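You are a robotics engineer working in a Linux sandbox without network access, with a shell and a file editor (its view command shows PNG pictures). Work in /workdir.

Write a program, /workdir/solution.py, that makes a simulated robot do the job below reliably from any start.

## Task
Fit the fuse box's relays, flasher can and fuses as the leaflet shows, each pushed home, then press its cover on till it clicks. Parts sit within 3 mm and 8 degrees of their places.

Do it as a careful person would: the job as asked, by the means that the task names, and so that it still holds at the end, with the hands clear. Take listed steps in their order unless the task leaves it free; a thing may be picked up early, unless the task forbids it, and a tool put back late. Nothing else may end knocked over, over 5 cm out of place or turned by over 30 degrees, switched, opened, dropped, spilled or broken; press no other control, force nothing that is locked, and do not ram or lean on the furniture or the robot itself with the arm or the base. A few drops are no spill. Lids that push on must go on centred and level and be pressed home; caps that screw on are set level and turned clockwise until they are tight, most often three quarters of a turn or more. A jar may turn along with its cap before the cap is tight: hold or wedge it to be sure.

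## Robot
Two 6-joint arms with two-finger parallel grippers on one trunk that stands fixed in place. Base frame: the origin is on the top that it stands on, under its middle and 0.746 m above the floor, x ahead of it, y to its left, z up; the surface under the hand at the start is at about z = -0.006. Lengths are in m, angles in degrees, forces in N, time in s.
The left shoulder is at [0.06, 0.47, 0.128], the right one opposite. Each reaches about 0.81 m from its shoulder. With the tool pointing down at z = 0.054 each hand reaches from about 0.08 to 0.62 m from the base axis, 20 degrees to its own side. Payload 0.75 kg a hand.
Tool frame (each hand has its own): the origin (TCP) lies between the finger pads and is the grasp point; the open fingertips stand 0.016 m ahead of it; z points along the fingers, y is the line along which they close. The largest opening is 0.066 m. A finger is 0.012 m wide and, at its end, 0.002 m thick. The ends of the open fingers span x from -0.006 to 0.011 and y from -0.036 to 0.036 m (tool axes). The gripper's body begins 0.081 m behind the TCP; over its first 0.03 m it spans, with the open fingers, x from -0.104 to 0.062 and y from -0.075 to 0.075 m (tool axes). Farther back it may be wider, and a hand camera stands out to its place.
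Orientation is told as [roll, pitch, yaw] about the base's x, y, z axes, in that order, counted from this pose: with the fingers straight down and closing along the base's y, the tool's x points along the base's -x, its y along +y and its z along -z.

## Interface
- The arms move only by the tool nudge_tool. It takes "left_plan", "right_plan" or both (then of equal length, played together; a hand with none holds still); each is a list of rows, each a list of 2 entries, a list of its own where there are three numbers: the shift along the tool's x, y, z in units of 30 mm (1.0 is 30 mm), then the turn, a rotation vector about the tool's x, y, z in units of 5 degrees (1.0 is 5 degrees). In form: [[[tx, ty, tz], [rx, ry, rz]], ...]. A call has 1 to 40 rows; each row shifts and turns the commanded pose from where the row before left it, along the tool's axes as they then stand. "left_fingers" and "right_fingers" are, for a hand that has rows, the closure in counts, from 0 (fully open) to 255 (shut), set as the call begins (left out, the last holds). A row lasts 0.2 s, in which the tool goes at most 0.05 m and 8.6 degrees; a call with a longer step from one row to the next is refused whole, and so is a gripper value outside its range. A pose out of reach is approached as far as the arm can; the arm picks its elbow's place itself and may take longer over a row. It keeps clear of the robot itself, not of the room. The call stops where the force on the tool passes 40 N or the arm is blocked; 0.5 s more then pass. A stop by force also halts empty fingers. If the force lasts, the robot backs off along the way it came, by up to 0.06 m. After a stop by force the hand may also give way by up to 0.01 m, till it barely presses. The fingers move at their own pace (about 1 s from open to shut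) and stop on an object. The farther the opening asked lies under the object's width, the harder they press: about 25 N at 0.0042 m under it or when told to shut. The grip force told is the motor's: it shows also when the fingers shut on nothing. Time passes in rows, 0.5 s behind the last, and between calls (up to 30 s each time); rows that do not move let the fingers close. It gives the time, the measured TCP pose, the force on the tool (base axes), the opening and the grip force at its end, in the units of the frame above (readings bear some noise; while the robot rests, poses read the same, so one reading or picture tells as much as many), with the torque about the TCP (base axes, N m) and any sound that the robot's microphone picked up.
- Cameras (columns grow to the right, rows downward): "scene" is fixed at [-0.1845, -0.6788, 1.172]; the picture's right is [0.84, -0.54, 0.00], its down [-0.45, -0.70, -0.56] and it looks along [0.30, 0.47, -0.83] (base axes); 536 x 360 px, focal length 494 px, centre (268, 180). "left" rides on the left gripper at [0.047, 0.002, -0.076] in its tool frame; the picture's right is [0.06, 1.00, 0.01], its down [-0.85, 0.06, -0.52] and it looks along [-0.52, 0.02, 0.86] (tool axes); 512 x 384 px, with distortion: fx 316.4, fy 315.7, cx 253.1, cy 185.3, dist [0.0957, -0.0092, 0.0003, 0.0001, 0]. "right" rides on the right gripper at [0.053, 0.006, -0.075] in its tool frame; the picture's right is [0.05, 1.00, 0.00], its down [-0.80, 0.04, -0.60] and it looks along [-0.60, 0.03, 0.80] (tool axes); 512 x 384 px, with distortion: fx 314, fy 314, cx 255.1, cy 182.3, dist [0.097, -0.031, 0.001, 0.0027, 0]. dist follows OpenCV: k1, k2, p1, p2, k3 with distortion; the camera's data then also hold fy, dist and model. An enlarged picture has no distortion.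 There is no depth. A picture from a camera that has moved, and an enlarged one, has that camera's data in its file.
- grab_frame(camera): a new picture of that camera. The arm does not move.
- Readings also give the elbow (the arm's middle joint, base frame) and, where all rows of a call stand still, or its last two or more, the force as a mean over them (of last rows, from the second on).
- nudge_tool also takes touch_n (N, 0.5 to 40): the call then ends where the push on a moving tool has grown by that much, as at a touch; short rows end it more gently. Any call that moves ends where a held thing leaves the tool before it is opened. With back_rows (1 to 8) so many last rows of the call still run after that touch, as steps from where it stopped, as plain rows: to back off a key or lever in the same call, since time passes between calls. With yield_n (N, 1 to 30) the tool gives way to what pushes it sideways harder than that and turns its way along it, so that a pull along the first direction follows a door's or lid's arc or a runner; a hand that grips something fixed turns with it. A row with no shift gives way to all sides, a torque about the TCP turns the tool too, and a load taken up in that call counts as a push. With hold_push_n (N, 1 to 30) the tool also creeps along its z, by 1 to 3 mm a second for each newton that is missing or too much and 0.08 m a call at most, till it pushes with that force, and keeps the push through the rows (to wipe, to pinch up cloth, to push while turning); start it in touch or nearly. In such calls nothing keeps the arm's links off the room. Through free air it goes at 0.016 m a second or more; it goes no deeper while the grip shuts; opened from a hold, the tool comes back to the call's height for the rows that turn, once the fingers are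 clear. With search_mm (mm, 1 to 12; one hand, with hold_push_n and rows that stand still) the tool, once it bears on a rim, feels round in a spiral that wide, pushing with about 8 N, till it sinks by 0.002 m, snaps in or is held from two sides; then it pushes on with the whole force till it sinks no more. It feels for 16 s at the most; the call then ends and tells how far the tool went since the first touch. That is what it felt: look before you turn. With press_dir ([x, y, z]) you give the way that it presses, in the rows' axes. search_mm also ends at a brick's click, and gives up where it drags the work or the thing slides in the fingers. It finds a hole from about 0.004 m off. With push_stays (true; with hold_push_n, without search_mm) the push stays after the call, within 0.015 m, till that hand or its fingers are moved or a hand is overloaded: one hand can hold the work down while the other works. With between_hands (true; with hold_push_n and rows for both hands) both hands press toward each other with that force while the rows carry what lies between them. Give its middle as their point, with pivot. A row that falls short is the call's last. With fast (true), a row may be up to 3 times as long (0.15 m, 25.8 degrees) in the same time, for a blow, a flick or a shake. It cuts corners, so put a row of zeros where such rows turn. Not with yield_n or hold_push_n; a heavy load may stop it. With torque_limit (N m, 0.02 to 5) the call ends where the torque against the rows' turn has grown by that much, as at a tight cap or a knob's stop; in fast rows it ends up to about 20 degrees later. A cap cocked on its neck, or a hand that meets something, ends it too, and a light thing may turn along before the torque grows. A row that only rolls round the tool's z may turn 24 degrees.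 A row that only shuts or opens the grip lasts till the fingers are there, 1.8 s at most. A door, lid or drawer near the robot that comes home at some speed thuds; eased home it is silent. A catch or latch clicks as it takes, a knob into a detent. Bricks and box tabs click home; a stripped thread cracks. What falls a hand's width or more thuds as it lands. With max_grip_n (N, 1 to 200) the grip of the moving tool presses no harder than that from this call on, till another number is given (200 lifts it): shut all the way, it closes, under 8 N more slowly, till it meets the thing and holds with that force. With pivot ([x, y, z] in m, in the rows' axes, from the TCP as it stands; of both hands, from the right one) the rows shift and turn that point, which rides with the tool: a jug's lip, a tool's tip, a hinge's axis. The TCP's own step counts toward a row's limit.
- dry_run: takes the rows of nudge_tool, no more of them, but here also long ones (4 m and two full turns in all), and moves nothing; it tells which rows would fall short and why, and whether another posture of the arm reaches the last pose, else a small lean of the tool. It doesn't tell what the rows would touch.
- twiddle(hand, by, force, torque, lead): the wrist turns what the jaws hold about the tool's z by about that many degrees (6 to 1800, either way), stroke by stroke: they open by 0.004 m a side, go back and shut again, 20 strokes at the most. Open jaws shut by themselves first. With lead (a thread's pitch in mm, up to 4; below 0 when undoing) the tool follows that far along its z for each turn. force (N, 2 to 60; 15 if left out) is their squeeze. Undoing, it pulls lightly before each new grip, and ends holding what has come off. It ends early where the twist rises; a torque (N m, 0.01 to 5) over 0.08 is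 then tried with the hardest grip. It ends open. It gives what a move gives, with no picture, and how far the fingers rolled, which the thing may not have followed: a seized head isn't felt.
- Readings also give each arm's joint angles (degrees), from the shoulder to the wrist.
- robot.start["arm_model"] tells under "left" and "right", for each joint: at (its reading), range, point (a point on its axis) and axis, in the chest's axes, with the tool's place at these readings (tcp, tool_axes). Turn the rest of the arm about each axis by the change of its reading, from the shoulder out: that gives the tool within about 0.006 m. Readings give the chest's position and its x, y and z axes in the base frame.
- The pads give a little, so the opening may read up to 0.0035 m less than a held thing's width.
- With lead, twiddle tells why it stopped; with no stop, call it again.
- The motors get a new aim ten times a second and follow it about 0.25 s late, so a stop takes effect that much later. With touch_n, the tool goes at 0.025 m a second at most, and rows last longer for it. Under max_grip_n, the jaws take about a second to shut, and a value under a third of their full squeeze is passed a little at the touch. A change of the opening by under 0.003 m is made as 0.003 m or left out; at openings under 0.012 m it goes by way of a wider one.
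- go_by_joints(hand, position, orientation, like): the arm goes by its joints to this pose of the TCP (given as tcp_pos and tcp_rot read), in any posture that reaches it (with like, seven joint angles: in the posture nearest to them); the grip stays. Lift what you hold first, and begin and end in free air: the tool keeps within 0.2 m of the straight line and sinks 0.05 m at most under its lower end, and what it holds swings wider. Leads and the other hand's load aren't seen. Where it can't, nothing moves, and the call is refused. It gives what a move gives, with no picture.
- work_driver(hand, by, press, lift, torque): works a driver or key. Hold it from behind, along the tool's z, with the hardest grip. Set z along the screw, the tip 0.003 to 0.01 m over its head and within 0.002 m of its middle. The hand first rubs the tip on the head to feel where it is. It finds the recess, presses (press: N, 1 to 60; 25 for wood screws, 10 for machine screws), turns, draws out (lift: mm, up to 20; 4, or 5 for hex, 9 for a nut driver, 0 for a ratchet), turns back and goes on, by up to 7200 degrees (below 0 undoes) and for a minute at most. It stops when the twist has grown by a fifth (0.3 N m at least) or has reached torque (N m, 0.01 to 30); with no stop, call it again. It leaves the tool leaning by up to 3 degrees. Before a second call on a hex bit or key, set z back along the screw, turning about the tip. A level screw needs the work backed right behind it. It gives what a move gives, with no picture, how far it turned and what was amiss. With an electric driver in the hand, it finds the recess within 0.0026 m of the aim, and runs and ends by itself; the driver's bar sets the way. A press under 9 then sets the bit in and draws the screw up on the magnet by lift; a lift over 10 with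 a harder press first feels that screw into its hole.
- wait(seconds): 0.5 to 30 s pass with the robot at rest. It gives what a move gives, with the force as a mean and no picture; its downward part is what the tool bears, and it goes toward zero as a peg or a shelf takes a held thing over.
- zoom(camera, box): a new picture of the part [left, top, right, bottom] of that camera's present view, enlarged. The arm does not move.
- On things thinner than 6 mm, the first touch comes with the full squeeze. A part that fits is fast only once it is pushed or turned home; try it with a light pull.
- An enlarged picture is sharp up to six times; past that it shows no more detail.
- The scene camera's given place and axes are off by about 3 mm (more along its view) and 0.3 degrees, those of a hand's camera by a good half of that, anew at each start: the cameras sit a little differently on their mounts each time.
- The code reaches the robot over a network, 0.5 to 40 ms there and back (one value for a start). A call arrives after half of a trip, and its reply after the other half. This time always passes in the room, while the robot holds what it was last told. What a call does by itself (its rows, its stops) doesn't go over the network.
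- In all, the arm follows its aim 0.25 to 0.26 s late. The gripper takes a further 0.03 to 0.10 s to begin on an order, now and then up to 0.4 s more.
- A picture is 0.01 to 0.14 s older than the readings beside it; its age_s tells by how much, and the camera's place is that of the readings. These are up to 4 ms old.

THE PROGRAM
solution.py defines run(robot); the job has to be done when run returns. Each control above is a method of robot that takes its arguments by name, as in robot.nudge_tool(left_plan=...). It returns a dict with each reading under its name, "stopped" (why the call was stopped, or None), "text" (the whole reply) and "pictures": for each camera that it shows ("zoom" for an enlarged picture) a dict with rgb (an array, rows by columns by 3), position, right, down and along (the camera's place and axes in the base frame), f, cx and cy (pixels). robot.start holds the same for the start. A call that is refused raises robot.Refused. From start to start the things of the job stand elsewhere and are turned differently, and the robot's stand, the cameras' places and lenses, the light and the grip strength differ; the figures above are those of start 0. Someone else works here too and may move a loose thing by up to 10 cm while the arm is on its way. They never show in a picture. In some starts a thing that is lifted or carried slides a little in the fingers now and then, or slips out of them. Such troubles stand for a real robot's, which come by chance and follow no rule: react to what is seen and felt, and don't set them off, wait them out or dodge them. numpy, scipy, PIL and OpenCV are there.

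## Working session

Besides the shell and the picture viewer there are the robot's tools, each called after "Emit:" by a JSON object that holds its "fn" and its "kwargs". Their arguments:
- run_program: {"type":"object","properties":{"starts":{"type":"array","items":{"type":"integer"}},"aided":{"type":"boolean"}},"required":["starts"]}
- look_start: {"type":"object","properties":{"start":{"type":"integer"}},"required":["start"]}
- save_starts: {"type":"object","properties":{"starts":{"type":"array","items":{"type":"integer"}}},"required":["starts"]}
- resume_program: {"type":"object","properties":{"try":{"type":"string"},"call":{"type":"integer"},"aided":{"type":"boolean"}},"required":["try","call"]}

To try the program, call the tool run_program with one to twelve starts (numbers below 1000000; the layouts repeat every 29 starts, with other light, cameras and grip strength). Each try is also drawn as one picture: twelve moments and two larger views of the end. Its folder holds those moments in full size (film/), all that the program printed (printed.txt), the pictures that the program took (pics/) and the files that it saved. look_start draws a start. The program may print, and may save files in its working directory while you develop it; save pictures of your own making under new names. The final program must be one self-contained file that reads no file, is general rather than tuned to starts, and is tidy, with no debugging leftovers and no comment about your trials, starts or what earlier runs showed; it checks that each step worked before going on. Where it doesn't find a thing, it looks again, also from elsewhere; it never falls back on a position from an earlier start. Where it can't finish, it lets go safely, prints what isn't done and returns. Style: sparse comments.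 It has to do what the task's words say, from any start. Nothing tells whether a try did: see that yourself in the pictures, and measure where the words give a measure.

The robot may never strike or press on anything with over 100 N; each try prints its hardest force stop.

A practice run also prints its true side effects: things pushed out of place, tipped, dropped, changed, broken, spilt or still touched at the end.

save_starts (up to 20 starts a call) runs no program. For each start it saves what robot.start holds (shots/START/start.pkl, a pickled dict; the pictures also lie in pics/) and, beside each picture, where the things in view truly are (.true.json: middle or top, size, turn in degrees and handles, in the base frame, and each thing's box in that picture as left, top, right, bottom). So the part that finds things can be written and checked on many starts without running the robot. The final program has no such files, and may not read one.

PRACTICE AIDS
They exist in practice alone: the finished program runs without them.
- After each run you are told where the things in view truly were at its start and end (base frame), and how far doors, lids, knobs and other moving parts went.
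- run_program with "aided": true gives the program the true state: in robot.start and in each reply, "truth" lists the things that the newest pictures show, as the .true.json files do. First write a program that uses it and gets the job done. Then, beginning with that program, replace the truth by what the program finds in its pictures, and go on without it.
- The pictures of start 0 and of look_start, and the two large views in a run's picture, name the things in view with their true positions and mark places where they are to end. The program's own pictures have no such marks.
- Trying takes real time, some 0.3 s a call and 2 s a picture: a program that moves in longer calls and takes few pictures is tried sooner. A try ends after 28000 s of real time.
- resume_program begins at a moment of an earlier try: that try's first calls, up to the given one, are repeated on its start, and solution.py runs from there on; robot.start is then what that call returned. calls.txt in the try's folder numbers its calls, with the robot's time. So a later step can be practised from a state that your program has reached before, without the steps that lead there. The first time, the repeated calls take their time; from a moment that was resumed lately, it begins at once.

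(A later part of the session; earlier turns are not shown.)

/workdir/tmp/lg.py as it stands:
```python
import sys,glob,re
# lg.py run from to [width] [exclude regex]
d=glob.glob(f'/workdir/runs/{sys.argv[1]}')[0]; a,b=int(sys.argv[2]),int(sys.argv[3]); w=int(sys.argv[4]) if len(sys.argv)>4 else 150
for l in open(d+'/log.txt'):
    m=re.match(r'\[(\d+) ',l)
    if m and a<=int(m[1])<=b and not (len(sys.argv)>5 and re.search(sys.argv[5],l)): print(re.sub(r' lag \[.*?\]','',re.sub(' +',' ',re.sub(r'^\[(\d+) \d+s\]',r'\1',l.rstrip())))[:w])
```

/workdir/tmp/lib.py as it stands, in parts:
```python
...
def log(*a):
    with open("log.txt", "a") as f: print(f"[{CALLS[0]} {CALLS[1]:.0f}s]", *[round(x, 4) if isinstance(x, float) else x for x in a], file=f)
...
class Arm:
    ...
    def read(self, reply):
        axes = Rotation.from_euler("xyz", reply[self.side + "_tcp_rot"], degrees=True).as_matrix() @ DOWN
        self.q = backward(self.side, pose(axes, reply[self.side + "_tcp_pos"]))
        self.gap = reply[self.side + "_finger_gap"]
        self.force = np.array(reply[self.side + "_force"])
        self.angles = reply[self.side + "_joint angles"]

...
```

```bash
cd /workdir && cat src/c_view.py; cat tmp/off.py | head -60; cat src/dev.py
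```

```text
# ---------------------------------------------------------------- pictures

def blur(image, sigma):
    return cv2.GaussianBlur(image, (0, 0), sigma)


def sample(image, uv):
    uv = np.asarray(uv, np.float32)
    flat = uv.reshape(uv.shape[0], -1, 2)
    out = cv2.remap(image, flat, None, cv2.INTER_LINEAR, borderMode=cv2.BORDER_REPLICATE)
    return out.reshape(uv.shape[:-1] + image.shape[2:])


class View:
    """An undistorted picture, the pose of its camera and a mask of what the robot hides in it."""

    def __init__(self, picture, camera):
        self.rgb = np.ascontiguousarray(picture["rgb"])
        self.f = picture["f"]
        self.centre = np.array([picture["cx"], picture["cy"]]) - 0.5
        self.size = np.array(self.rgb.shape[1::-1])
        self.camera = camera
        self.hidden = np.zeros(self.rgb.shape[:2], np.uint8)
        self.tone = np.log(blur(self.rgb.astype(np.float32), 0.9) + 25)
        self.channels = {}

    def within(self, frame):
        other = copy.copy(self)
        other.camera = inv(frame) @ self.camera
        return other

    def without(self, corners, margin):
        other = copy.copy(self)
        other.hidden, other.channels = self.hidden.copy(), {}
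        other.hide(corners, margin)
        return other

    def facing(self, plane, half, pixels):
        """The picture as if taken square on to a plane, of a patch about the plane's origin."""
        camera = pose(plane[:3, :3] @ np.diag([1.0, -1, -1]), self.camera[:3, 3])
        origin = apply(inv(camera), plane[:3, 3])
        size = (2 * np.array(half) * pixels).astype(int)
        grid = np.stack(np.meshgrid(*(np.arange(n) + 0.5 - n / 2 for n in size), [0]), -1)[:, :, 0]
        uv = self.project(apply(camera, origin + grid / pixels))
        cx, cy = size / 2 - origin[:2] * pixels
        other = View(dict(rgb=sample(self.rgb, uv), f=origin[2] * pixels, cx=cx, cy=cy), camera)
        other.hidden = (~self.shows(uv)).astype(np.uint8)
        return other

    def project(self, points):
        local = apply(inv(self.camera), points)
        return self.centre + self.f * local[..., :2] / np.maximum(local[..., 2:], 1e-3)

    def rays(self, uv):
        flat = (np.asarray(uv, float) - self.centre) / self.f
        return unit(np.concatenate([flat, np.ones_like(flat[..., :1])], -1) @ self.camera[:3, :3].T)

    def on_level(self, uv, z):
        rays, eye = self.rays(uv), self.camera[:3, 3]
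        return eye + rays * (z - eye[2]) / np.minimum(rays[..., 2:], -1e-3)

    def pixels(self, point):
        """Pixels per metre at this point."""
        return self.f / max(apply(inv(self.camera), point)[2], 0.02)

    def shows(self, uv, margin=3):
        inside = np.all((uv >= margin) & (uv <= self.size - 1 - margin), axis=-1)
        at = np.clip(np.round(uv), 0, self.size - 1).astype(int)
        return inside & (self.hidden[at[..., 1], at[..., 0]] == 0)

    def hide(self, corners, margin=0.0):
        corners = corners[apply(inv(self.camera), corners)[:, 2] > 0.01]
        if len(corners) >= 3:
            hull = cv2.convexHull(np.clip(self.project(corners), -2e4, 2e4).astype(np.int32))
            cv2.fillConvexPoly(self.hidden, hull, 1)
            cv2.polylines(self.hidden, [hull], True, 1, 1 + int(2 * margin * min(map(self.pixels, corners))))

    def outline(self, shape, T):
        """The shape's visible edge points: index, place, pixel, normal in the picture, and its dark side."""
        index, local = shape.seen_from(apply(inv(T), self.camera[:3, 3]))
        points = apply(T, local)
        uv = self.project(points)
        along = unit(self.project(points + shape.tangent[index] @ T[:3, :3].T * 1e-4) - uv)
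        normal = along[:, ::-1] * [-1, 1]
        dark = ((self.project(points + shape.dark[index] @ T[:3, :3].T * 1e-4) - uv) * normal).sum(1)
        return index, points, uv, normal, np.sign(dark.round(6))

    def edge_channels(self, step):
        """Edge strength for each of 12 directions, on a grid of step pixels."""
        if step not in self.channels:
            tone = blur(self.tone, max(0.5, 0.3 * step))
            gx, gy = (cv2.Sobel(tone, cv2.CV_32F, *d, scale=0.125) for d in ((1, 0), (0, 1)))
            xx, xy, yy = (gx * gx).sum(2), (gx * gy).sum(2), (gy * gy).sum(2)
            angle, power = 0.5 * np.arctan2(2 * xy, xx - yy), np.hypot(2 * xy, xx - yy)
            floor = max(12 * float(np.median(power)), (0.09 / max(3.0, step)) ** 2)
            strength = power / (power + floor + 0.5 * blur(power, 1.5 * step))
            layers = []
            for k in range(12):
                layer = (strength * np.cos(angle - np.pi * k / 12) ** 16).astype(np.float32)
                layer[self.hidden > 0] = 0.15
                layers.append(cv2.dilate(layer, np.ones((step | 1, step | 1), np.uint8))[::step, ::step])
            self.channels[step] = np.array(layers)
        return self.channels[step]

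    def edges_along(self, uv, normal, dark, reach):
        """The strongest edges across each point: their offsets in pixels and weights."""
        offsets = np.arange(-reach - 2, reach + 3)
        line = uv[:, None] + normal[:, None] * offsets[:, None]
        along = (normal[:, ::-1] * [1, -1])[:, None]
        profile = sum(sample(self.tone, line + along * k) for k in (-3, -1.5, 0, 1.5, 3)) / 5
        slope = (profile[:, 2:] - profile[:, :-2]) / 2
        size = np.where(dark[:, None] * slope.sum(2) > 0, 0, norm(slope))
        left, mid, right = size[:, :-2], size[:, 1:-1], size[:, 2:]
        peak = (mid > left) & (mid >= right) & self.shows(line[:, 2:-2], 1)
        place = offsets[2:-2] + 0.5 * (right - left) / np.maximum(2 * mid - left - right, 1e-9)
        power = np.where(peak, mid, 0) ** 2
        floor = max(3.5 * float(np.median(norm(slope))), 0.012) ** 2
        rival = np.where(dark == 0, 0.06, 1.0)[:, None] * power.max(1, keepdims=True)
        weight = power / (power + min(floor, 0.03 ** 2) + np.maximum(rival - power, 0))
        best = np.argsort(-weight, axis=1)[:, :5]
        weight = np.take_along_axis(weight, best, 1)
        return np.where(weight > 0, np.take_along_axis(place, best, 1), 0), weight ** 2


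class Fit:
    """A shape's pose as found in a picture, and how many of its edges were there."""

    def __init__(self, T, support=(), tags=(), information=0):
        self.T, self.support, self.tags, self.information = T, np.array(support), np.array(tags), information
        self.score = float(self.support.sum() / (len(self.support) + 4))

    def share(self, tags):
        chosen = np.isin(self.tags, tags)
        return float(self.support[chosen].sum() / (chosen.sum() + 1))


def belief(metres, degrees, axes=np.eye(3)):
    """The information matrix of a pose that is known this well along and about these axes."""
    A = np.kron(np.eye(2), axes[:3, :3])
    return A @ np.diag(np.r_[np.ones(3) * metres, np.ones(3) * np.radians(degrees)] ** -2.0) @ A.T


def refine(view, shape, T, prior, reach, anchor=None, rounds=5):
    """Moves a pose until the shape's edges lie on the picture's; the anchor pose pulls with the prior's weight."""
    anchor = T if anchor is None else anchor
    fine = float(np.clip(0.13 * MM * view.pixels(apply(T, shape.centre)), 0.8, 1.6))
    wide = max(reach * view.pixels(apply(T, shape.centre)) / 2, 1.5 * fine)
    sigmas = np.geomspace(wide, fine, rounds * 3).reshape(rounds, 3)
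    for stage in list(sigmas) + [[fine] * 3]:
        index, points, uv, normal, dark = view.outline(shape, T)
        seen = view.shows(uv)
        if seen.sum() < 12:
            return Fit(T)
        index, points, uv, normal, dark = index[seen], points[seen], uv[seen], normal[seen], dark[seen]
        offsets, weights = view.edges_along(uv, normal, dark, int(2.5 * stage[0]) + 2)
        middle = apply(T, shape.centre)
        local = apply(inv(view.camera), points)
        push = np.c_[normal, -(normal * local[:, :2]).sum(1) / local[:, 2]] * view.f / local[:, 2:]
        push = push @ view.camera[:3, :3].T
        J = np.c_[push, np.cross(points - middle, push)]
        away = deviation(T, anchor, shape.centre)
        step = np.zeros(6)
        for sigma in np.repeat(stage, 2):
            likely = weights * np.exp(-0.5 * ((offsets - (J @ step)[:, None]) / sigma) ** 2)
            total = likely.sum(1)
            target = (likely * offsets).sum(1) / (total + 1e-12)
            trust = total / (total + 0.15) / (2 * sigma) ** 2
            information = (J.T * trust) @ J
            step = np.linalg.solve(information + prior, J.T @ (trust * target) - prior @ away)
        T = shift(step[:3]) @ turn(np.degrees(step[3:]), middle) @ T
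    support = (np.sqrt(weights) * np.exp(-0.5 * ((offsets - (J @ step)[:, None]) / (1.3 * fine)) ** 2)).max(1)
    return Fit(T, support, shape.tag[index], information)


def slide(view, shape, poses, reach, grain, keep=4):
    """Slides each pose's outline over the picture; gives the best (score, moved pose, pose)."""
    pixels = view.pixels(apply(poses[0], shape.centre))
    step = int(np.clip(round(grain * pixels), 1, 10))
    n = int(np.clip(reach * pixels / step, 1, 110))
    layers = np.pad(view.edge_channels(step), ((0, 0), (2 * n, 2 * n), (2 * n, 2 * n)), constant_values=0.15)
    grid = np.arange(-n, n + 1)
    far = 0.03 * (grid[:, None] ** 2 + grid ** 2) / n ** 2
    found = []
    for T in poses:
        _, _, uv, normal, _ = view.outline(shape, T)
        cells = np.round(uv / step).astype(int) + n
        bins = np.round(np.arctan2(normal[:, 1], normal[:, 0]) * 12 / np.pi).astype(int) % 12
        near = np.all((cells >= 0) & (cells + 2 * n < layers.shape[:0:-1]), axis=1)
        total = np.zeros((2 * n + 1, 2 * n + 1), np.float32)
        for (u, v), k in zip(cells[near], bins[near]):
            total += layers[k, v:v + 2 * n + 1, u:u + 2 * n + 1]
        total = total / (near.sum() + 4) - far
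        middle = apply(T, shape.centre)
        for _ in range(min(keep, 1 + 8 // len(poses))):
            v, u = np.unravel_index(total.argmax(), total.shape)
            moved = view.camera[:3, :2] @ [u - n, v - n] * step / view.pixels(middle)
            found.append((float(total[v, u]), shift(moved) @ T, T))
            total[max(v - 3, 0):v + 4, max(u - 3, 0):u + 4] = -1
    return sorted(found, key=lambda item: -item[0])[:keep]


def track(view, shape, T, prior, reach, turns=((0, 0, 0),)):
    """The best fit of a shape near a pose."""
    guesses = slide(view, shape, [turn(degrees, apply(T, shape.centre)) @ T for degrees in turns], reach, 0.0007, 3)
    fits = [refine(view, shape, guess, prior, 0.0015, anchor=T) for guess in [T] + [guess for _, guess, _ in guesses]]
    return max(fits, key=lambda fit: fit.score - 5 * norm(deviation(fit.T, T, shape.centre)[:3]))


exec(open('/workdir/tmp/lib.py').read()); exec(open('/workdir/tmp/dbg.py').read())
@functools.lru_cache
def zooms(run): return sorted(glob.glob(run+'/pics/*_zoom.png'),key=lambda p:int(p.split('/')[-1].split('_')[0]))
def mk(d,run):
    rgb=cv2.imdecode(d['jpg'],1) if 'jpg' in d else cv2.imread(zooms(run)[d['k']-1])[...,::-1]
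    v=View(dict(rgb=rgb,f=d['f'],cx=d['cx'],cy=d['cy']),d['camera'])
    v.hidden=np.unpackbits(d['hidden']).reshape(v.hidden.shape) if 'jpg' in d else cv2.imdecode(d['hidden'],0); v.d=d; v.number=d['n']; return v
def views(run,tag=None,ns=None):
    run=glob.glob(f'/workdir/runs/{run}')[0]
    return {d['n']:mk(d,run) for d in pickle.load(open(run+'/data.pkl','rb'))['views'] if (tag is None or d['tag'].startswith(tag)) and (ns is None or d['n'] in ns)}
def log(*a): print(*a)
s_=open('/workdir/tmp/g2.py').read(); exec(s_[s_.index('def tune'):s_.index('def box(')])
import pickle, time, os
np.set_printoptions(suppress=True, linewidth=250, precision=2)
MOVES, VIEWS, TAG, SHOWN, CALLS = [], [], [""], [0], [0, 0.0]
BEGAN = time.time()
def log(*a):
    with open("log.txt", "a") as f: print(f"[{CALLS[0]} {CALLS[1]:.0f}s]", *[round(x, 4) if isinstance(x, float) else x for x in a], file=f)
def keep_view(arm, view, picture):
    view.number = CALLS[0]
    VIEWS.append(dict(n=CALLS[0], tag=TAG[0], side=arm.side, k=len(VIEWS) + 1, f=picture["f"], cx=picture["cx"], cy=picture["cy"], camera=view.camera, hidden=cv2.imencode(".png", view.hidden)[1], tool=arm.tool, other=arm.other.tool, gap=arm.gap, ogap=arm.other.gap, truth=LAST.get("truth")))
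def show(view, items, text="", marks=()):
    k = 1.5
    im = cv2.resize(view.rgb[..., ::-1].copy(), None, fx=k, fy=k, interpolation=cv2.INTER_CUBIC)
    im = (255 * (im / 255.) ** 0.7).astype(np.uint8)
    for (shape, T), col in zip(items, [(0, 255, 0), (0, 0, 255), (255, 255, 0), (255, 0, 255)] * 9):
        uv = view.outline(shape, T)[2]
        for u in (uv[view.shows(uv)] + 0.5) * k - 0.5:
            cv2.circle(im, tuple(np.round(u * 16).astype(int).tolist()), 14, col, -1, cv2.LINE_AA, 4)
    for m in marks: cv2.circle(im, tuple((view.project(m) * k).astype(int).tolist()), 14, (255, 0, 255), 1)
    text = f"{getattr(view, 'number', '')} {text}"
    cv2.putText(im, text, (3, 20), 0, 0.7, (0, 0, 0), 4); cv2.putText(im, text, (3, 20), 0, 0.7, (0, 255, 255), 2)
    SHOWN[0] += 1; cv2.imwrite(f"v{SHOWN[0]:03d}.jpg", im, [1, 80]); log(f"v{SHOWN[0]:03d}", text)
LAST = {}
def truth_at(p):
    T = [(norm(np.array(t["centre"][:2]) - p[:2]), t["name"]) for t in LAST.get("truth") or [] if "centre" in t]
    return f"<{min(T)[1]} {min(T)[0] * 1000:.0f}>" if T and min(T)[0] < 0.028 else "<>"
def truth_tilt(p):
    T = [(norm(np.array(t["centre"]) - p), t["name"], t.get("tilt", 0)) for t in LAST.get("truth") or [] if "centre" in t]
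    return f"<{min(T)[1]} tilt {min(T)[2]}>" if T else "<>"
class Counted:
    def __init__(self, robot): self.robot = robot; self.start = robot.start; self.Refused = robot.Refused
    def __getattr__(self, name):
        def call(**kw):
            CALLS[0] += 1; r = getattr(self.robot, name)(**kw); CALLS[1] = r.get("clock", CALLS[1]); LAST.clear(); LAST.update(r)
            if r.get("heard"): log("SOUND", r["heard"])
            r.pop("pictures", None) if name != "zoom" else None
            return r
        return call
def dump():
    pickle.dump(dict(moves=MOVES, views=VIEWS), open("data.pkl", "wb")); log("cpu", time.process_time(), "wall", time.time() - BEGAN, time.strftime("%H:%M:%S"))
def devrun(job):
    def run(robot):
        try: job(Counted(robot))
        except BaseException:
            import traceback; log(traceback.format_exc()); raise
        finally: dump()
    return run


def load_state(robot,path):
    S=pickle.load(open(path,'rb')); arms=[]
    for side,(o,m,b,aim,lens) in zip(('left','right'),S['arms']):
        a=Arm.__new__(Arm); a.robot,a.side,a.offsets,a.mount,a.bracket,a.aim,a.lens,a.load=robot,side,o,m,b,aim,lens,None; a.bias=np.zeros(6); arms.append(a)
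    arms[0].other,arms[1].other=arms[1],arms[0]; r=robot.wait(seconds=0.5)
    for a in arms: a.read(r)
    room,box=Room(),Box(); box.T,box.scale=S['box']; box.seen=box.T; room.table=S['table']; box.fitted=S.get('fitted',{})
    return arms,room,box,S
def save_state(arms,room,box,name='state.pkl',**more):
    pickle.dump(dict(box=(box.T,box.scale),fitted=box.fitted,table=room.table,arms=[(a.offsets,a.mount,a.bracket,a.aim,a.lens) for a in arms],calls=CALLS[0],**more),open(name,'wb')); log('saved',name)
def dv(A,B,p=(0,0,0)): return deviation(A,B,p)*np.repeat([1000,57.3],3)
def rep(arm,T,t): log(t,arm.side,'err',dv(arm.tool,T,TIP),'F',arm.force,'lag',arm.aim-arm.q,'gap',arm.gap)


def flat(o, job):
    if isinstance(o, Part): return ('PART', {k: v for k, v in o.__dict__.items() if k != 'shape'})
    if isinstance(o, list): return [flat(x, job) for x in o]
    return o
def unflat(o):
    if isinstance(o, tuple) and len(o) == 2 and isinstance(o[0], str) and o[0] == 'PART':
        p = Part(o[1]['kind'], o[1]['unit'] / MM); p.__dict__.update(o[1]); return p
    if isinstance(o, list): return [unflat(x) for x in o]
    return o
def members(job): return dict(left=job.arms[0], right=job.arms[1], room=job.room, box=job.box, stock=job.stock)
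def checkpoint(job, seat):
    S = {n: {k: flat(v, job) for k, v in o.__dict__.items() if k not in ('robot', 'other', 'room', 'arms', 'box', 'lens')} for n, o in members(job).items()}
    S['lens'] = [{k: (np.broadcast_to(np.uint8(0), v.shape) if k == 'rgb' else v) for k, v in a.lens.items() if k != 'rgb'} for a in job.arms]
    pickle.dump(S, open(f'cp{CALLS[0]}.pkl', 'wb')); log('=== SEAT', seat, job.stock.plan[seat][0], 'checkpoint', CALLS[0])
def restore(robot, path):
    S = pickle.load(open(path, 'rb')); CALLS[0] = int(path.split('cp')[-1][:-4])
    r = dict(robot.wait(seconds=0.5)); r['pictures'] = {s: dict(l, rgb=np.zeros((384, 512, 3), np.uint8)) for s, l in zip(SHOULDER, S['lens'])}; robot.start = r
    job = Job(robot)
    for n, o in members(job).items(): o.__dict__.update({k: unflat(v) for k, v in S[n].items()})
    for a in job.arms: a.read(r)
    return job
```

```bash
cd /workdir && cat src/b_shape.py | sed -n 60,164p; cat src/e_room.py
```

```text
        self.radius, self.mode, self.owner, self.tag = rows[:, 15:].T
        self.hull = np.vstack(self.corners or [self.point])
        self.centre = (self.hull.min(0) + self.hull.max(0)) / 2 if centre is None else centre
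        return self

    def hides(self, points, eye, owner=None):
        hidden = np.zeros(len(points), bool)
        for k, planes in enumerate(self.solids):
            start = points @ planes[:, :3].T + planes[:, 3] + 0.12 * MM
            rate = (eye - points) @ planes[:, :3].T
            t = -start / np.where(np.abs(rate) < 1e-12, 1e-12, rate)
            enter = np.where(rate <= -1e-12, t, 0).max(1).clip(0)
            hit = enter < np.where(rate > -1e-12, t, 1).min(1).clip(None, 1)
            hidden |= hit if owner is None else hit & (owner != k)
        return hidden

    def seen_from(self, eye):
        """Indices and places of the edge points that an eye at this place sees."""
        sight = unit(eye - self.point)
        one, two = (sight * self.face1).sum(1) > 0, (sight * self.face2).sum(1) > 0
        index = np.flatnonzero(np.choose(self.mode.astype(int), [one | two, one ^ two, one & two]))
        out = unit(self.face1[index] + self.face2[index])
        side = unit(np.cross(self.tangent[index], sight[index]))
        side *= np.sign((side * out).sum(1))[:, None]
        points = self.point[index] + self.radius[index, None] * np.where((one ^ two)[index, None], side, out)
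        clear = ~self.hides(points, eye, self.owner[index])
        return index[clear], points[clear]


BLADE = 11.0
HEIGHT = {"fuse": 22.0, "relay": 25.0, "can": 30.0, "cover": 62.0}
SEATS = [(40.0 * (k - 2), 24.5) for k in range(5)] + [(21.0 * (k - 4), -24.0) for k in range(9)]
COVER = len(SEATS)
BOX_HEIGHT, LEDGE, FOAM = 30.0, 10.0, 20.0
BODY, BLADES, LABEL, GLASS = range(4)


@functools.lru_cache
def part_shape(kind, scale):
    shape = Shape(scale, 1.6)
    if kind == "cover":
        shape.block((-35, -7, 46), (35, 7, 62), 2, mode="outline")
        shape.block((-106.5, -50.5, 0), (106.5, 50.5, 46), 0.3, tag=GLASS, spacing=10, skip=[(2, 0)])
        return shape.done(Z * 54 * shape.unit)
    if kind == "fuse":
        shape.block((-3.4, -14, 0), (3.4, 14, 19.6), 0.6, skip=[(2, 1)])
        shape.block((-4.5, -14.6, 18.9), (4.5, 14.6, 22), 0.6)
        blades = [(0, y, 4.1) for y in (-8.25, 8.25)]
    else:
        blades = [(x, y, 3.2) for x in (-8, 8) for y in (-6, 6)]
    if kind == "relay":
        for s in (-1, 1):
            shape.edge((7.5 * s, -5.1, 25.1), (7.5 * s, 5.1, 25.1), Z, Z, tag=LABEL)
            shape.edge((-7.5, 5.1 * s, 25.1), (7.5, 5.1 * s, 25.1), Z, Z, tag=LABEL)
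        shape.block((-14, -14, 0), (14, 14, 25), 1.0)
    if kind == "can":
        shape.drum(14.8, 0, 3)
        shape.drum(14, 3, 30, 1.9)
    for x, y, w in blades:
        shape.block((x - 1, y - w, 1.5 - BLADE), (x + 1, y + w, 0), tag=BLADES, skip=[(2, 0)])
        for s in (-1, 1):
            shape.edge((x + 0.3 * s, y - w + 0.8, -BLADE), (x + 0.3 * s, y + w - 0.8, -BLADE),
                       -Z, X * s - 0.45 * Z, mode="outline", tag=BLADES)
    return shape.done()


@functools.lru_cache
def box_shape(scale, fitted, spacing):
    """The fuse box about the middle of its deck; fitted gives the kind of part in each seat, or None."""
    shape = Shape(scale, spacing)
    for seat, (x, y) in enumerate(SEATS):
        length = 9.9 if seat < 5 else 13.0
        for dx in () if fitted[seat] else (-8, 8) if seat < 5 else (0,):
            middle = np.array([x + dx, y, 0])
            for out, along in ((X * 1.15, Y * length), (-X * 1.15, Y * length),
                               (Y * length, X * 1.15), (-Y * length, X * 1.15)):
                bevel, low, high = Z - unit(out), middle + out - Z * 1.15, middle + out + unit(out) * 1.2
                shape.edge(low - along, low + along, bevel, bevel, dark=-unit(out))
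                shape.edge(high - along, high + along, Z, bevel, mode="outline", dark=-unit(out))
    shape.block((-102, -46.3, -10), (102, 46.3, 0))
    shape.block((-107.1, -51.2, -30.2), (107.1, 51.2, -10), 2.5, spacing=2 * spacing)
    for place, kind in zip(SEATS, fitted):
        if kind:
            shape.include(part_shape(kind, scale), np.r_[place, 0] * shape.unit)
    return shape.done()


def finger_corners(gap, sign, sections=3):
    cuts = ((16.2, -2.3, 7.65, -0.07, 1.43), (-25, -18.1, 15.7, 4.3, 20), (-66, -34, 24, 8, 39))[:sections]
    return np.array([[(x, sign * (0.51 * gap / MM + y), z) for x, y in ((a, inner), (b, inner), (b, outer), (a, outer))]
                     for z, a, b, inner, outer in cuts])


def finger_shape(gap):
    shape = Shape(1, 2)
    for sign in (-1, 1):
        tip, root = finger_corners(gap, sign, 2)
        faces = [sign * np.cross(root[k] - tip[k], tip[k - 3] - tip[k]) for k in range(4)]
        for k in range(4):
            shape.edge(tip[k], root[k], faces[k - 1], faces[k], mode="outline")
            shape.edge(tip[k], tip[k - 3], Z, faces[k], mode="outline", spacing=0.8)
        shape.solid(np.r_[tip, root])
    return shape.done()


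# ---------------------------------------------------------------- getting about

MAST = np.array([(0, 0, 0.015, 0.05), (0, 0, 0.055, 0.041)]
                + [(-0.012 - 0.15 * t, 0, 0.095 + 0.47 * t, 0.023) for t in np.linspace(0, 1, 20)])
# The robot keeps its fingertips, reckoned wide open, out of these balls round its feet.
FEET = np.array([(0, 0, 0.025, 0.061)] + [(*place[:2], z, 0.121) for place in SHOULDER.values() for z in (0.025, 0.06)])
CLUTTER = 0.07  # height of the loose things on the table
LANE = 0.43  # half the width of the table that this job takes up
SPAN = 0.585  # half the width of the robot's stand; beyond both there may be furniture
MARGIN = 0.015


class Room:
    """What the arms have to keep clear of, and ways round it."""

    def __init__(self):
        self.table = self.middle = 0.0
        self.leaflet = None
        self.dice = np.random.default_rng(0)

    def from_stands(self, points, foot, lane):
        """Distance from leaflets that may lean back from this x on, beyond a lane round this job's place."""
        x, y, z = np.moveaxis(points - [foot, self.middle, self.table], -1, 0)
        return np.max([0.5 * z - 0.87 * x, z - 0.27, lane - np.abs(y)], axis=0)

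    def clearance(self, arm, q, other=None, loaded=False):
        """Least distance of the arm, its fingertips aside, from the room, from itself and from the other arm."""
        balls, n = arm.balls(q), len(HAND_BALLS)
        points = np.concatenate([balls, arm.carried(q)], -2) if loaded else balls
        spheres = MAST if other is None else np.r_[MAST, np.c_[arm.other.balls(other), BALL_RADII]]
        gaps = (norm(points[..., None, :] - spheres[:, :3]) - spheres[:, 3]).min(-1)
        if self.leaflet is None:
            gaps = np.minimum(gaps, self.from_stands(points, 0.44, -np.inf))
        else:
            gaps = np.min([gaps, self.from_stands(points, 0.44, LANE), distance_from(*self.leaflet, points)], axis=0)
        gaps -= np.pad(BALL_RADII, (0, gaps.shape[-1] - len(BALL_RADII)))
        low = balls[..., 3:-2, 2] - BALL_RADII[3:-2] - self.table - CLUTTER / 2
        own = norm(balls[..., :n, None, :] - balls[..., None, -7:, :]) - BALL_RADII[:n, None] - BALL_RADII[-7:]
        return np.min([gaps.min(-1), low.min(-1), own.min((-1, -2))], axis=0)

    def berth(self, arm, q):
        """Distance from the places beside this job's, where the arm goes only to fetch something."""
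        balls = arm.balls(q)
        furniture = np.maximum(SPAN - np.abs(balls[..., 1]), LANE - np.abs(balls[..., 1] - self.middle))
        return (np.minimum(self.from_stands(balls, 0.22, LANE), furniture) - BALL_RADII).min(-1)

    def spacious(self, arm, q):
        return (self.clearance(arm, q) > 2 * MARGIN) & (self.berth(arm, q) > MARGIN) & (self.headroom(arm, q) > 0.01)

    def headroom(self, arm, q):
        """Height of the hand and its load over the loose things."""
        body = (arm.balls(q)[..., 2] - BALL_RADII)[..., :len(HAND_BALLS)]
        return np.minimum(arm.carried(q)[..., 2].min(-1), body.min(-1)) - self.table - CLUTTER

    def detours(self, arm, goal):
        """Lists of postures to pass on the way to a goal, the plainest first; a load isn't swung wide."""
        for arch in (0, 0.02, 0.04, 0.07) if arm.load else ():
            yield list(arm.beeline(goal, arch))
        for attempt in range(400):
            spread = min(attempt / 40, 1.5) * np.array([15, 12, 12, 10, 15, 40])
            lift = min(attempt, 8) * np.array([0, -1.5, 0, 0, 1.5, 0])
            yield [arm.q + t * (goal - arm.q) + lift + spread * self.dice.normal(size=6)
                   for t in ((), (0.5,), (0.15, 0.85))[attempt and 2 - attempt % 2]]

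    def travel(self, arm, goal, gap=None):
        """Moves by the joints, straight if that is clear and else by way of other postures."""
        def room(q):
            return np.array([self.clearance(arm, q, arm.other.q, True), self.headroom(arm, q) + MARGIN, self.berth(arm, q) / 4 + MARGIN])

        def clear(a, b):
            path = np.linspace(a, b, 3 + int(np.abs(a - b).max() / 2.5))
            allowed = [room(end[None]) - 0.003 + 0.0005 * np.abs(path - end).max(1) for end in (arm.q, goal)]
            return np.all(room(path) >= np.minimum(np.min(allowed, axis=0), MARGIN))

        if self.headroom(arm, arm.q) > -0.01:
            arm.regain()
        if self.clearance(arm, goal, arm.other.q) < min(self.clearance(arm, goal), MARGIN) - 1e-6 and not arm.other.load:
            self.park(arm.other)
        for attempt, vias in enumerate(self.detours(arm, goal)):
            route = [arm.q, *np.clip(np.reshape(vias, (-1, 6)), JOINT_LOW, JOINT_HIGH), goal]
            if all(clear(a, b) for a, b in zip(route, route[1:])):
                ease = min(0.3, 2.0 / max(np.abs(goal - route[-2])[:3].max(), 1))
                if attempt > 3: log("travel attempts", attempt)  #dbg
                return arm.steer(route[1:-1] + [goal + ease * (route[-2] - goal), goal], gap)
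            if attempt == 12 and not arm.other.load and not self.parked(arm.other):
                self.park(arm.other)
        raise Trouble(f"no clear way for the {arm.side} arm")

    def above(self, arm, T, bulk=None, least=0.05):
        """A pose over T that clears the loose things, leaning outward if the arm needs that to reach it."""
        tip, bulk = apply(T, TIP), arm.bulk if bulk is None else bulk
        outward = unit(np.cross(tip - SHOULDER[arm.side], Z))
        for lean in (0, 5, 10, 15, 20, -5, -10, -20):
            P = turn(outward * lean, tip) @ T
            P = shift(Z * max(self.table + CLUTTER + 0.005 - apply(P, bulk)[:, 2].min(), least)) @ P
            if within_range(arm.joints(P)):
                return P

    def strain(self, arm, poses):
        """How awkward these tool poses are for an arm: 0 is easy, infinite is impossible."""
        q = np.array([arm.joints(T) for T in poses if T is not None])
        if len(q) < len(poses) or not within_range(q) or np.ptp(q, axis=0).max() > 60:
            return np.inf
        room = self.clearance(arm, q).min()
        edge = np.minimum(q - JOINT_LOW, JOINT_HIGH - q).min(0)
        _, wrist, axes = chain(arm.side, q)
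        tips = np.vstack([wrist + axes @ (TIP + [0, y, HAND]) for y in (-0.035, 0.035)])
        cramped = np.interp((norm(tips[:, None] - FEET[:, :3]) - FEET[:, 3]).min() / MM, (-10, 0, 6), (15, 6, 0))
        cramped += np.inf if room < 0.002 else 2 * max(1 - room / 0.025, 0)
        return cramped + np.clip(1 - edge / [5, 5, 20, 5, 8, 8], 0, 1).sum()

    def rest(self, arm):
        side = np.sign(SHOULDER[arm.side][1])
        return arm.joints(pose(rot(Z * -30 * side) @ DOWN, (0.26, 0.35 * side, 0.22)))

    def parked(self, arm):
        return np.abs(arm.q - self.rest(arm))[:5].max() < 8

    def park(self, arm):
        if not self.parked(arm):
            goal = self.rest(arm)
            goal[5] = np.clip(arm.q[5], -100, 100)
            self.travel(arm, goal, None if arm.load else WIDE)

    def viewpoints(self, arm, target, distance, sights, spot=-0.2):
        """Clear postures in which the camera sees the target along one of these lines of sight."""
        ray = arm.mount[:3, :3] @ unit([0, spot, 1])
        found = []
        for sight, yaw in itertools.product(sights, range(0, 360, 20)):
            axes = swing(-Z, sight) @ rot(Z * yaw) @ DOWN @ swing(ray, Z)
            q = arm.joints(pose(axes, target - axes @ (arm.mount[:3, 3] + ray * distance)))
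            if within_range(q) and abs(q[3]) < 80:
                found.append(q)
        found = np.reshape(found, (-1, 6))
        return found[self.spacious(arm, found)]

    def visit(self, arm, target, distances, sights, spot=-0.2):
        """Goes to the nearest such posture; False where there is none."""
        for distance in distances:
            found = self.viewpoints(arm, target, distance, sights, spot)
            if len(found):
                self.travel(arm, found[norm((found - arm.q) * [1, 1, 1, 1, 1, 0.5]).argmin()], WIDE)
                return True
        return False


def sight_lines(tilts, headings=range(0, 360, 45)):
    return [rot(Z * h) @ rot(-Y * tilt) @ -Z for tilt in tilts for h in (headings if tilt else [0])]
```

```bash
cd /workdir && python tmp/lg.py 028_start244 283 304 150 "trim|lowered" ; echo; python tmp/lg.py 028_start260 305 322 150 "trim|lowered"
```

```text
284 push 13.0 [-0.68 0.4 5.33 0.72 0.62 0.5 ] [ 1.2 -4.7 13.6] 0.0248 False
285 push 18.0 [-0.68 0.15 4.33 0.62 0.63 0.5 ] [ 0.7 -2.7 14.8] 0.0248 False
286 push 23.0 [-0.84 0.26 3.82 0.64 0.73 0.4 ] [-0.2 -0.3 17.9] 0.0248 False
287 push 28.0 [-2.4 0.53 1.99 0.77 1.01 -0. ] [-0.3 -1. 21. ] 0.0248 False
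288 push 33.0 [-2.66 0.76 -1.1 0.66 0.92 -0.01] [ 1.6 -4.4 22.8] 0.0252 False
289 push 38.0 [-3.52 1.09 -5.52 0.87 1. -0.11] [ 0.8 -5.9 24.7] 0.0252 False
290 push 39 [ -3.63 0.85 -10.62 0.97 1. -0.12] [ 2.3 -7.1 23.7] 0.0256 False
292 v100 292 box 0.51 n56 [ 1.2 1.4 0. 0. -0. 0.7]
292 NOTE no snap [ -4.4 0.3 -10.87]
294 low [0. 0.] left err [ 0.04 1.88 -2.26 0.58 0.22 -0.28] F [ 4.6 -10.3 -0.6] gap 0.0256
295 v101 295 box 0.27 n88 [ 2.1 -0.3 -1. -0. 0. 1.3]
295 SETBACK the box isn't where it stood
299 === SEAT 3 can checkpoint 299
302 v102 302 find box 0.33
304 v103 304 find box 0.29

308 push 13.0 [ 0.11 -0.94 5.49 -0.84 0.56 0.02] [ 1.5 2.9 11. ] 0.0248 False
309 push 18.0 [-0.04 -0.9 4.4 -0.95 0.65 -0.08] [-2.6 0.2 13.5] 0.0248 False
310 push 23.0 [-0.19 -0.74 3.39 -0.84 0.56 -0.09] [-0.2 -0.6 16.9] 0.0248 False
311 push 28.0 [-0.98 -1.25 0.79 -0.85 0.56 -0.19] [ 0.8 1.7 17.7] 0.0248 False
312 push 33.0 [-1.29 -1.12 -1.78 -0.97 0.74 -0.19] [ 0.9 2.4 20.1] 0.0252 False
313 push 38.0 [-2.03 -1.33 -7.07 -1.08 0.82 0.3 ] [ 1.8 4.3 22.4] 0.0256 False
315 v115 315 box 0.60 n50 [ 1.8 -0.7 1.4 0. -0. -0.5]
315 NOTE no snap [-3.1 -0.19 -6.94]
319 v116 319 box 0.49 n145 [-1.8 0.1 1.2 0.1 0.1 0.3]
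319 SETBACK the box isn't where it stood
```

```bash
cd /workdir && cat tmp/fake.py | head -40; grep -c "NOTE no snap" runs/02[3-8]*/log.txt | grep -v ":0"
```

```text
exec(open('/workdir/tmp/off.py').read())
def cps(run): return sorted(glob.glob(f'/workdir/runs/{run}/cp*.pkl'),key=lambda p:int(p.split('cp')[-1][:-4]))
def load(path):
    S=pickle.load(open(path,'rb')); job=Job.__new__(Job)
    job.arms=[Arm.__new__(Arm),Arm.__new__(Arm)]; job.arms[0].other,job.arms[1].other=job.arms[::-1]
    job.room,job.box=Room(),Box(); job.stock=Stock(job.room,job.arms,job.box); job.planner=Planner(job.room,job.arms,job.box,job.stock)
    job.hands=Hands(job.room,job.arms,job.stock,job.planner)
    for n,o in members(job).items(): o.__dict__.update({k:unflat(v) for k,v in S[n].items()})
    for a,l in zip(job.arms,S['lens']): a.lens=dict(l,rgb=np.zeros((384,512,3),np.uint8))
    return job
runs/027_start242/log.txt:1
runs/027_start249/log.txt:21
runs/028_start244/log.txt:1
runs/028_start251/log.txt:3
runs/028_start258/log.txt:1
runs/028_start260/log.txt:1
runs/028_start278/log.txt:1
```

```bash
cd /workdir && diff <(python - <<'E'
import glob
print(sorted(glob.glob('src/[a-z]_*.py')))
E
) /dev/null | head -3; ls -lt src | head -4; cat > tmp/d20.py <<'E'
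import glob,re
for f in sorted(glob.glob('/workdir/runs/0[12][0-9]*/log.txt')):
    L=open(f).read().splitlines()
    for i,l in enumerate(L):
        if 'NOTE no snap' in l and '249' not in f:
            b=[x for x in L[max(0,i-3):i] if ' box ' in x][-1:]
            a=[x for x in L[i:i+12] if ' box ' in x][:1]
            p=[re.findall(r'push \S+ \[\s*\S+\s+\S+\s+(\S+)',x)[0] for x in L[max(0,i-13):i] if ' push ' in x and re.findall(r'push \S+ \[\s*\S+\s+\S+\s+(\S+)',x)]
            k=[x for x in L[:i] if '=== SEAT' in x][-1:]
            g=lambda x: re.findall(r'box (\S+ n\d+)',x[0])[:1] if x else ''
            print(f.split('/')[-2],k[0].split()[4:6] if k else '',g(b),g(a),p[:3],p[-1:])
E
python tmp/d20.py | tail -40
```

```text
1d0
< ['src/a_geom.py', 'src/b_shape.py', 'src/c_view.py', 'src/d_arm.py', 'src/e_room.py', 'src/f_box.py', 'src/g_part.py', 'src/h_leaflet.py', 'src/i_find.py', 'src/j_hands.py', 'src/k_job.py']
total 204
-rw-r--r-- 1 agent agent  9367 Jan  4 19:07 k_job.py
-rw-r--r-- 1 agent agent 20342 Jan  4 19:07 j_hands.py
-rw-r--r-- 1 agent agent 16296 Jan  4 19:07 i_find.py
020_start10 ['10', 'fuse'] ['0.54 n171'] ['0.64 n256'] ['4.98', '1.18', '0.96'] ['-3.47']
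020_start10 ['13', 'fuse'] ['0.59 n113'] ['0.55 n216'] ['-0.29', '-2.11', '-2.31'] ['-6.32']
020_start10 ['13', 'fuse'] ['0.59 n99'] ['0.55 n195'] ['-0.02', '-0.93', '-0.93'] ['-8.1']
020_start10 ['13', 'fuse'] ['0.54 n101'] ['0.55 n204'] ['-0.35', '-1.25', '-1.45'] ['-5.14']
020_start22 ['6', 'fuse'] ['0.79 n118'] ['0.73 n168'] ['4.71', '4.71', '4.62'] ['-0.62']
021_start29 ['3', 'can'] ['0.73 n84'] ['0.57 n183'] ['5.48', '4.98', '4.26'] ['-10.43']
021_start48 ['3', 'can'] ['0.75 n89'] ['0.61 n167'] ['5.09', '4.19', '3.88'] ['-8.95']
022_start13 ['3', 'can'] ['0.68 n69'] ['0.53 n154'] ['6.01', '4.75', '4.42'] ['-9.53']
022_start20 ['3', 'can'] ['0.76 n130'] ['0.65 n247'] ['4.73', '3.84', '3.13'] ['-8.02']
022_start21 ['6', 'fuse'] ['0.77 n92'] ['0.76 n159'] ['3.1', '2.39', '-0.92'] ['-4.96']
027_start242 ['7', 'fuse'] ['0.68 n170'] ['0.71 n265'] ['3.32', '1.89', '-0.19'] ['-6.69']
028_start244 ['3', 'can'] ['0.51 n56'] ['0.27 n88'] ['5.33', '4.33', '3.82'] ['-10.62']
028_start251 ['4', 'relay'] ['0.81 n44'] ['0.65 n135'] ['8.03', '7.83', '7.73'] ['6.52']
028_start251 ['4', 'relay'] ['0.87 n41'] ['0.31 n58'] ['3.56', '-0.38', '-2.18'] ['-6.17']
028_start251 ['4', 'relay'] ['0.86 n78'] ['0.91 n246'] ['0.64', '-3.75', '-5.33'] ['-5.43']
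028_start258 ['4', 'relay'] ['0.87 n43'] ['0.63 n113'] ['4.42', '3.31', '2.21'] ['-0.79']
028_start260 ['3', 'can'] ['0.60 n50'] ['0.49 n145'] ['5.49', '4.4', '3.39'] ['-7.07']
028_start278 ['8', 'fuse'] ['0.67 n83'] ['0.63 n175'] ['0.47', '-1.44', '-1.95'] ['-4.76']
```

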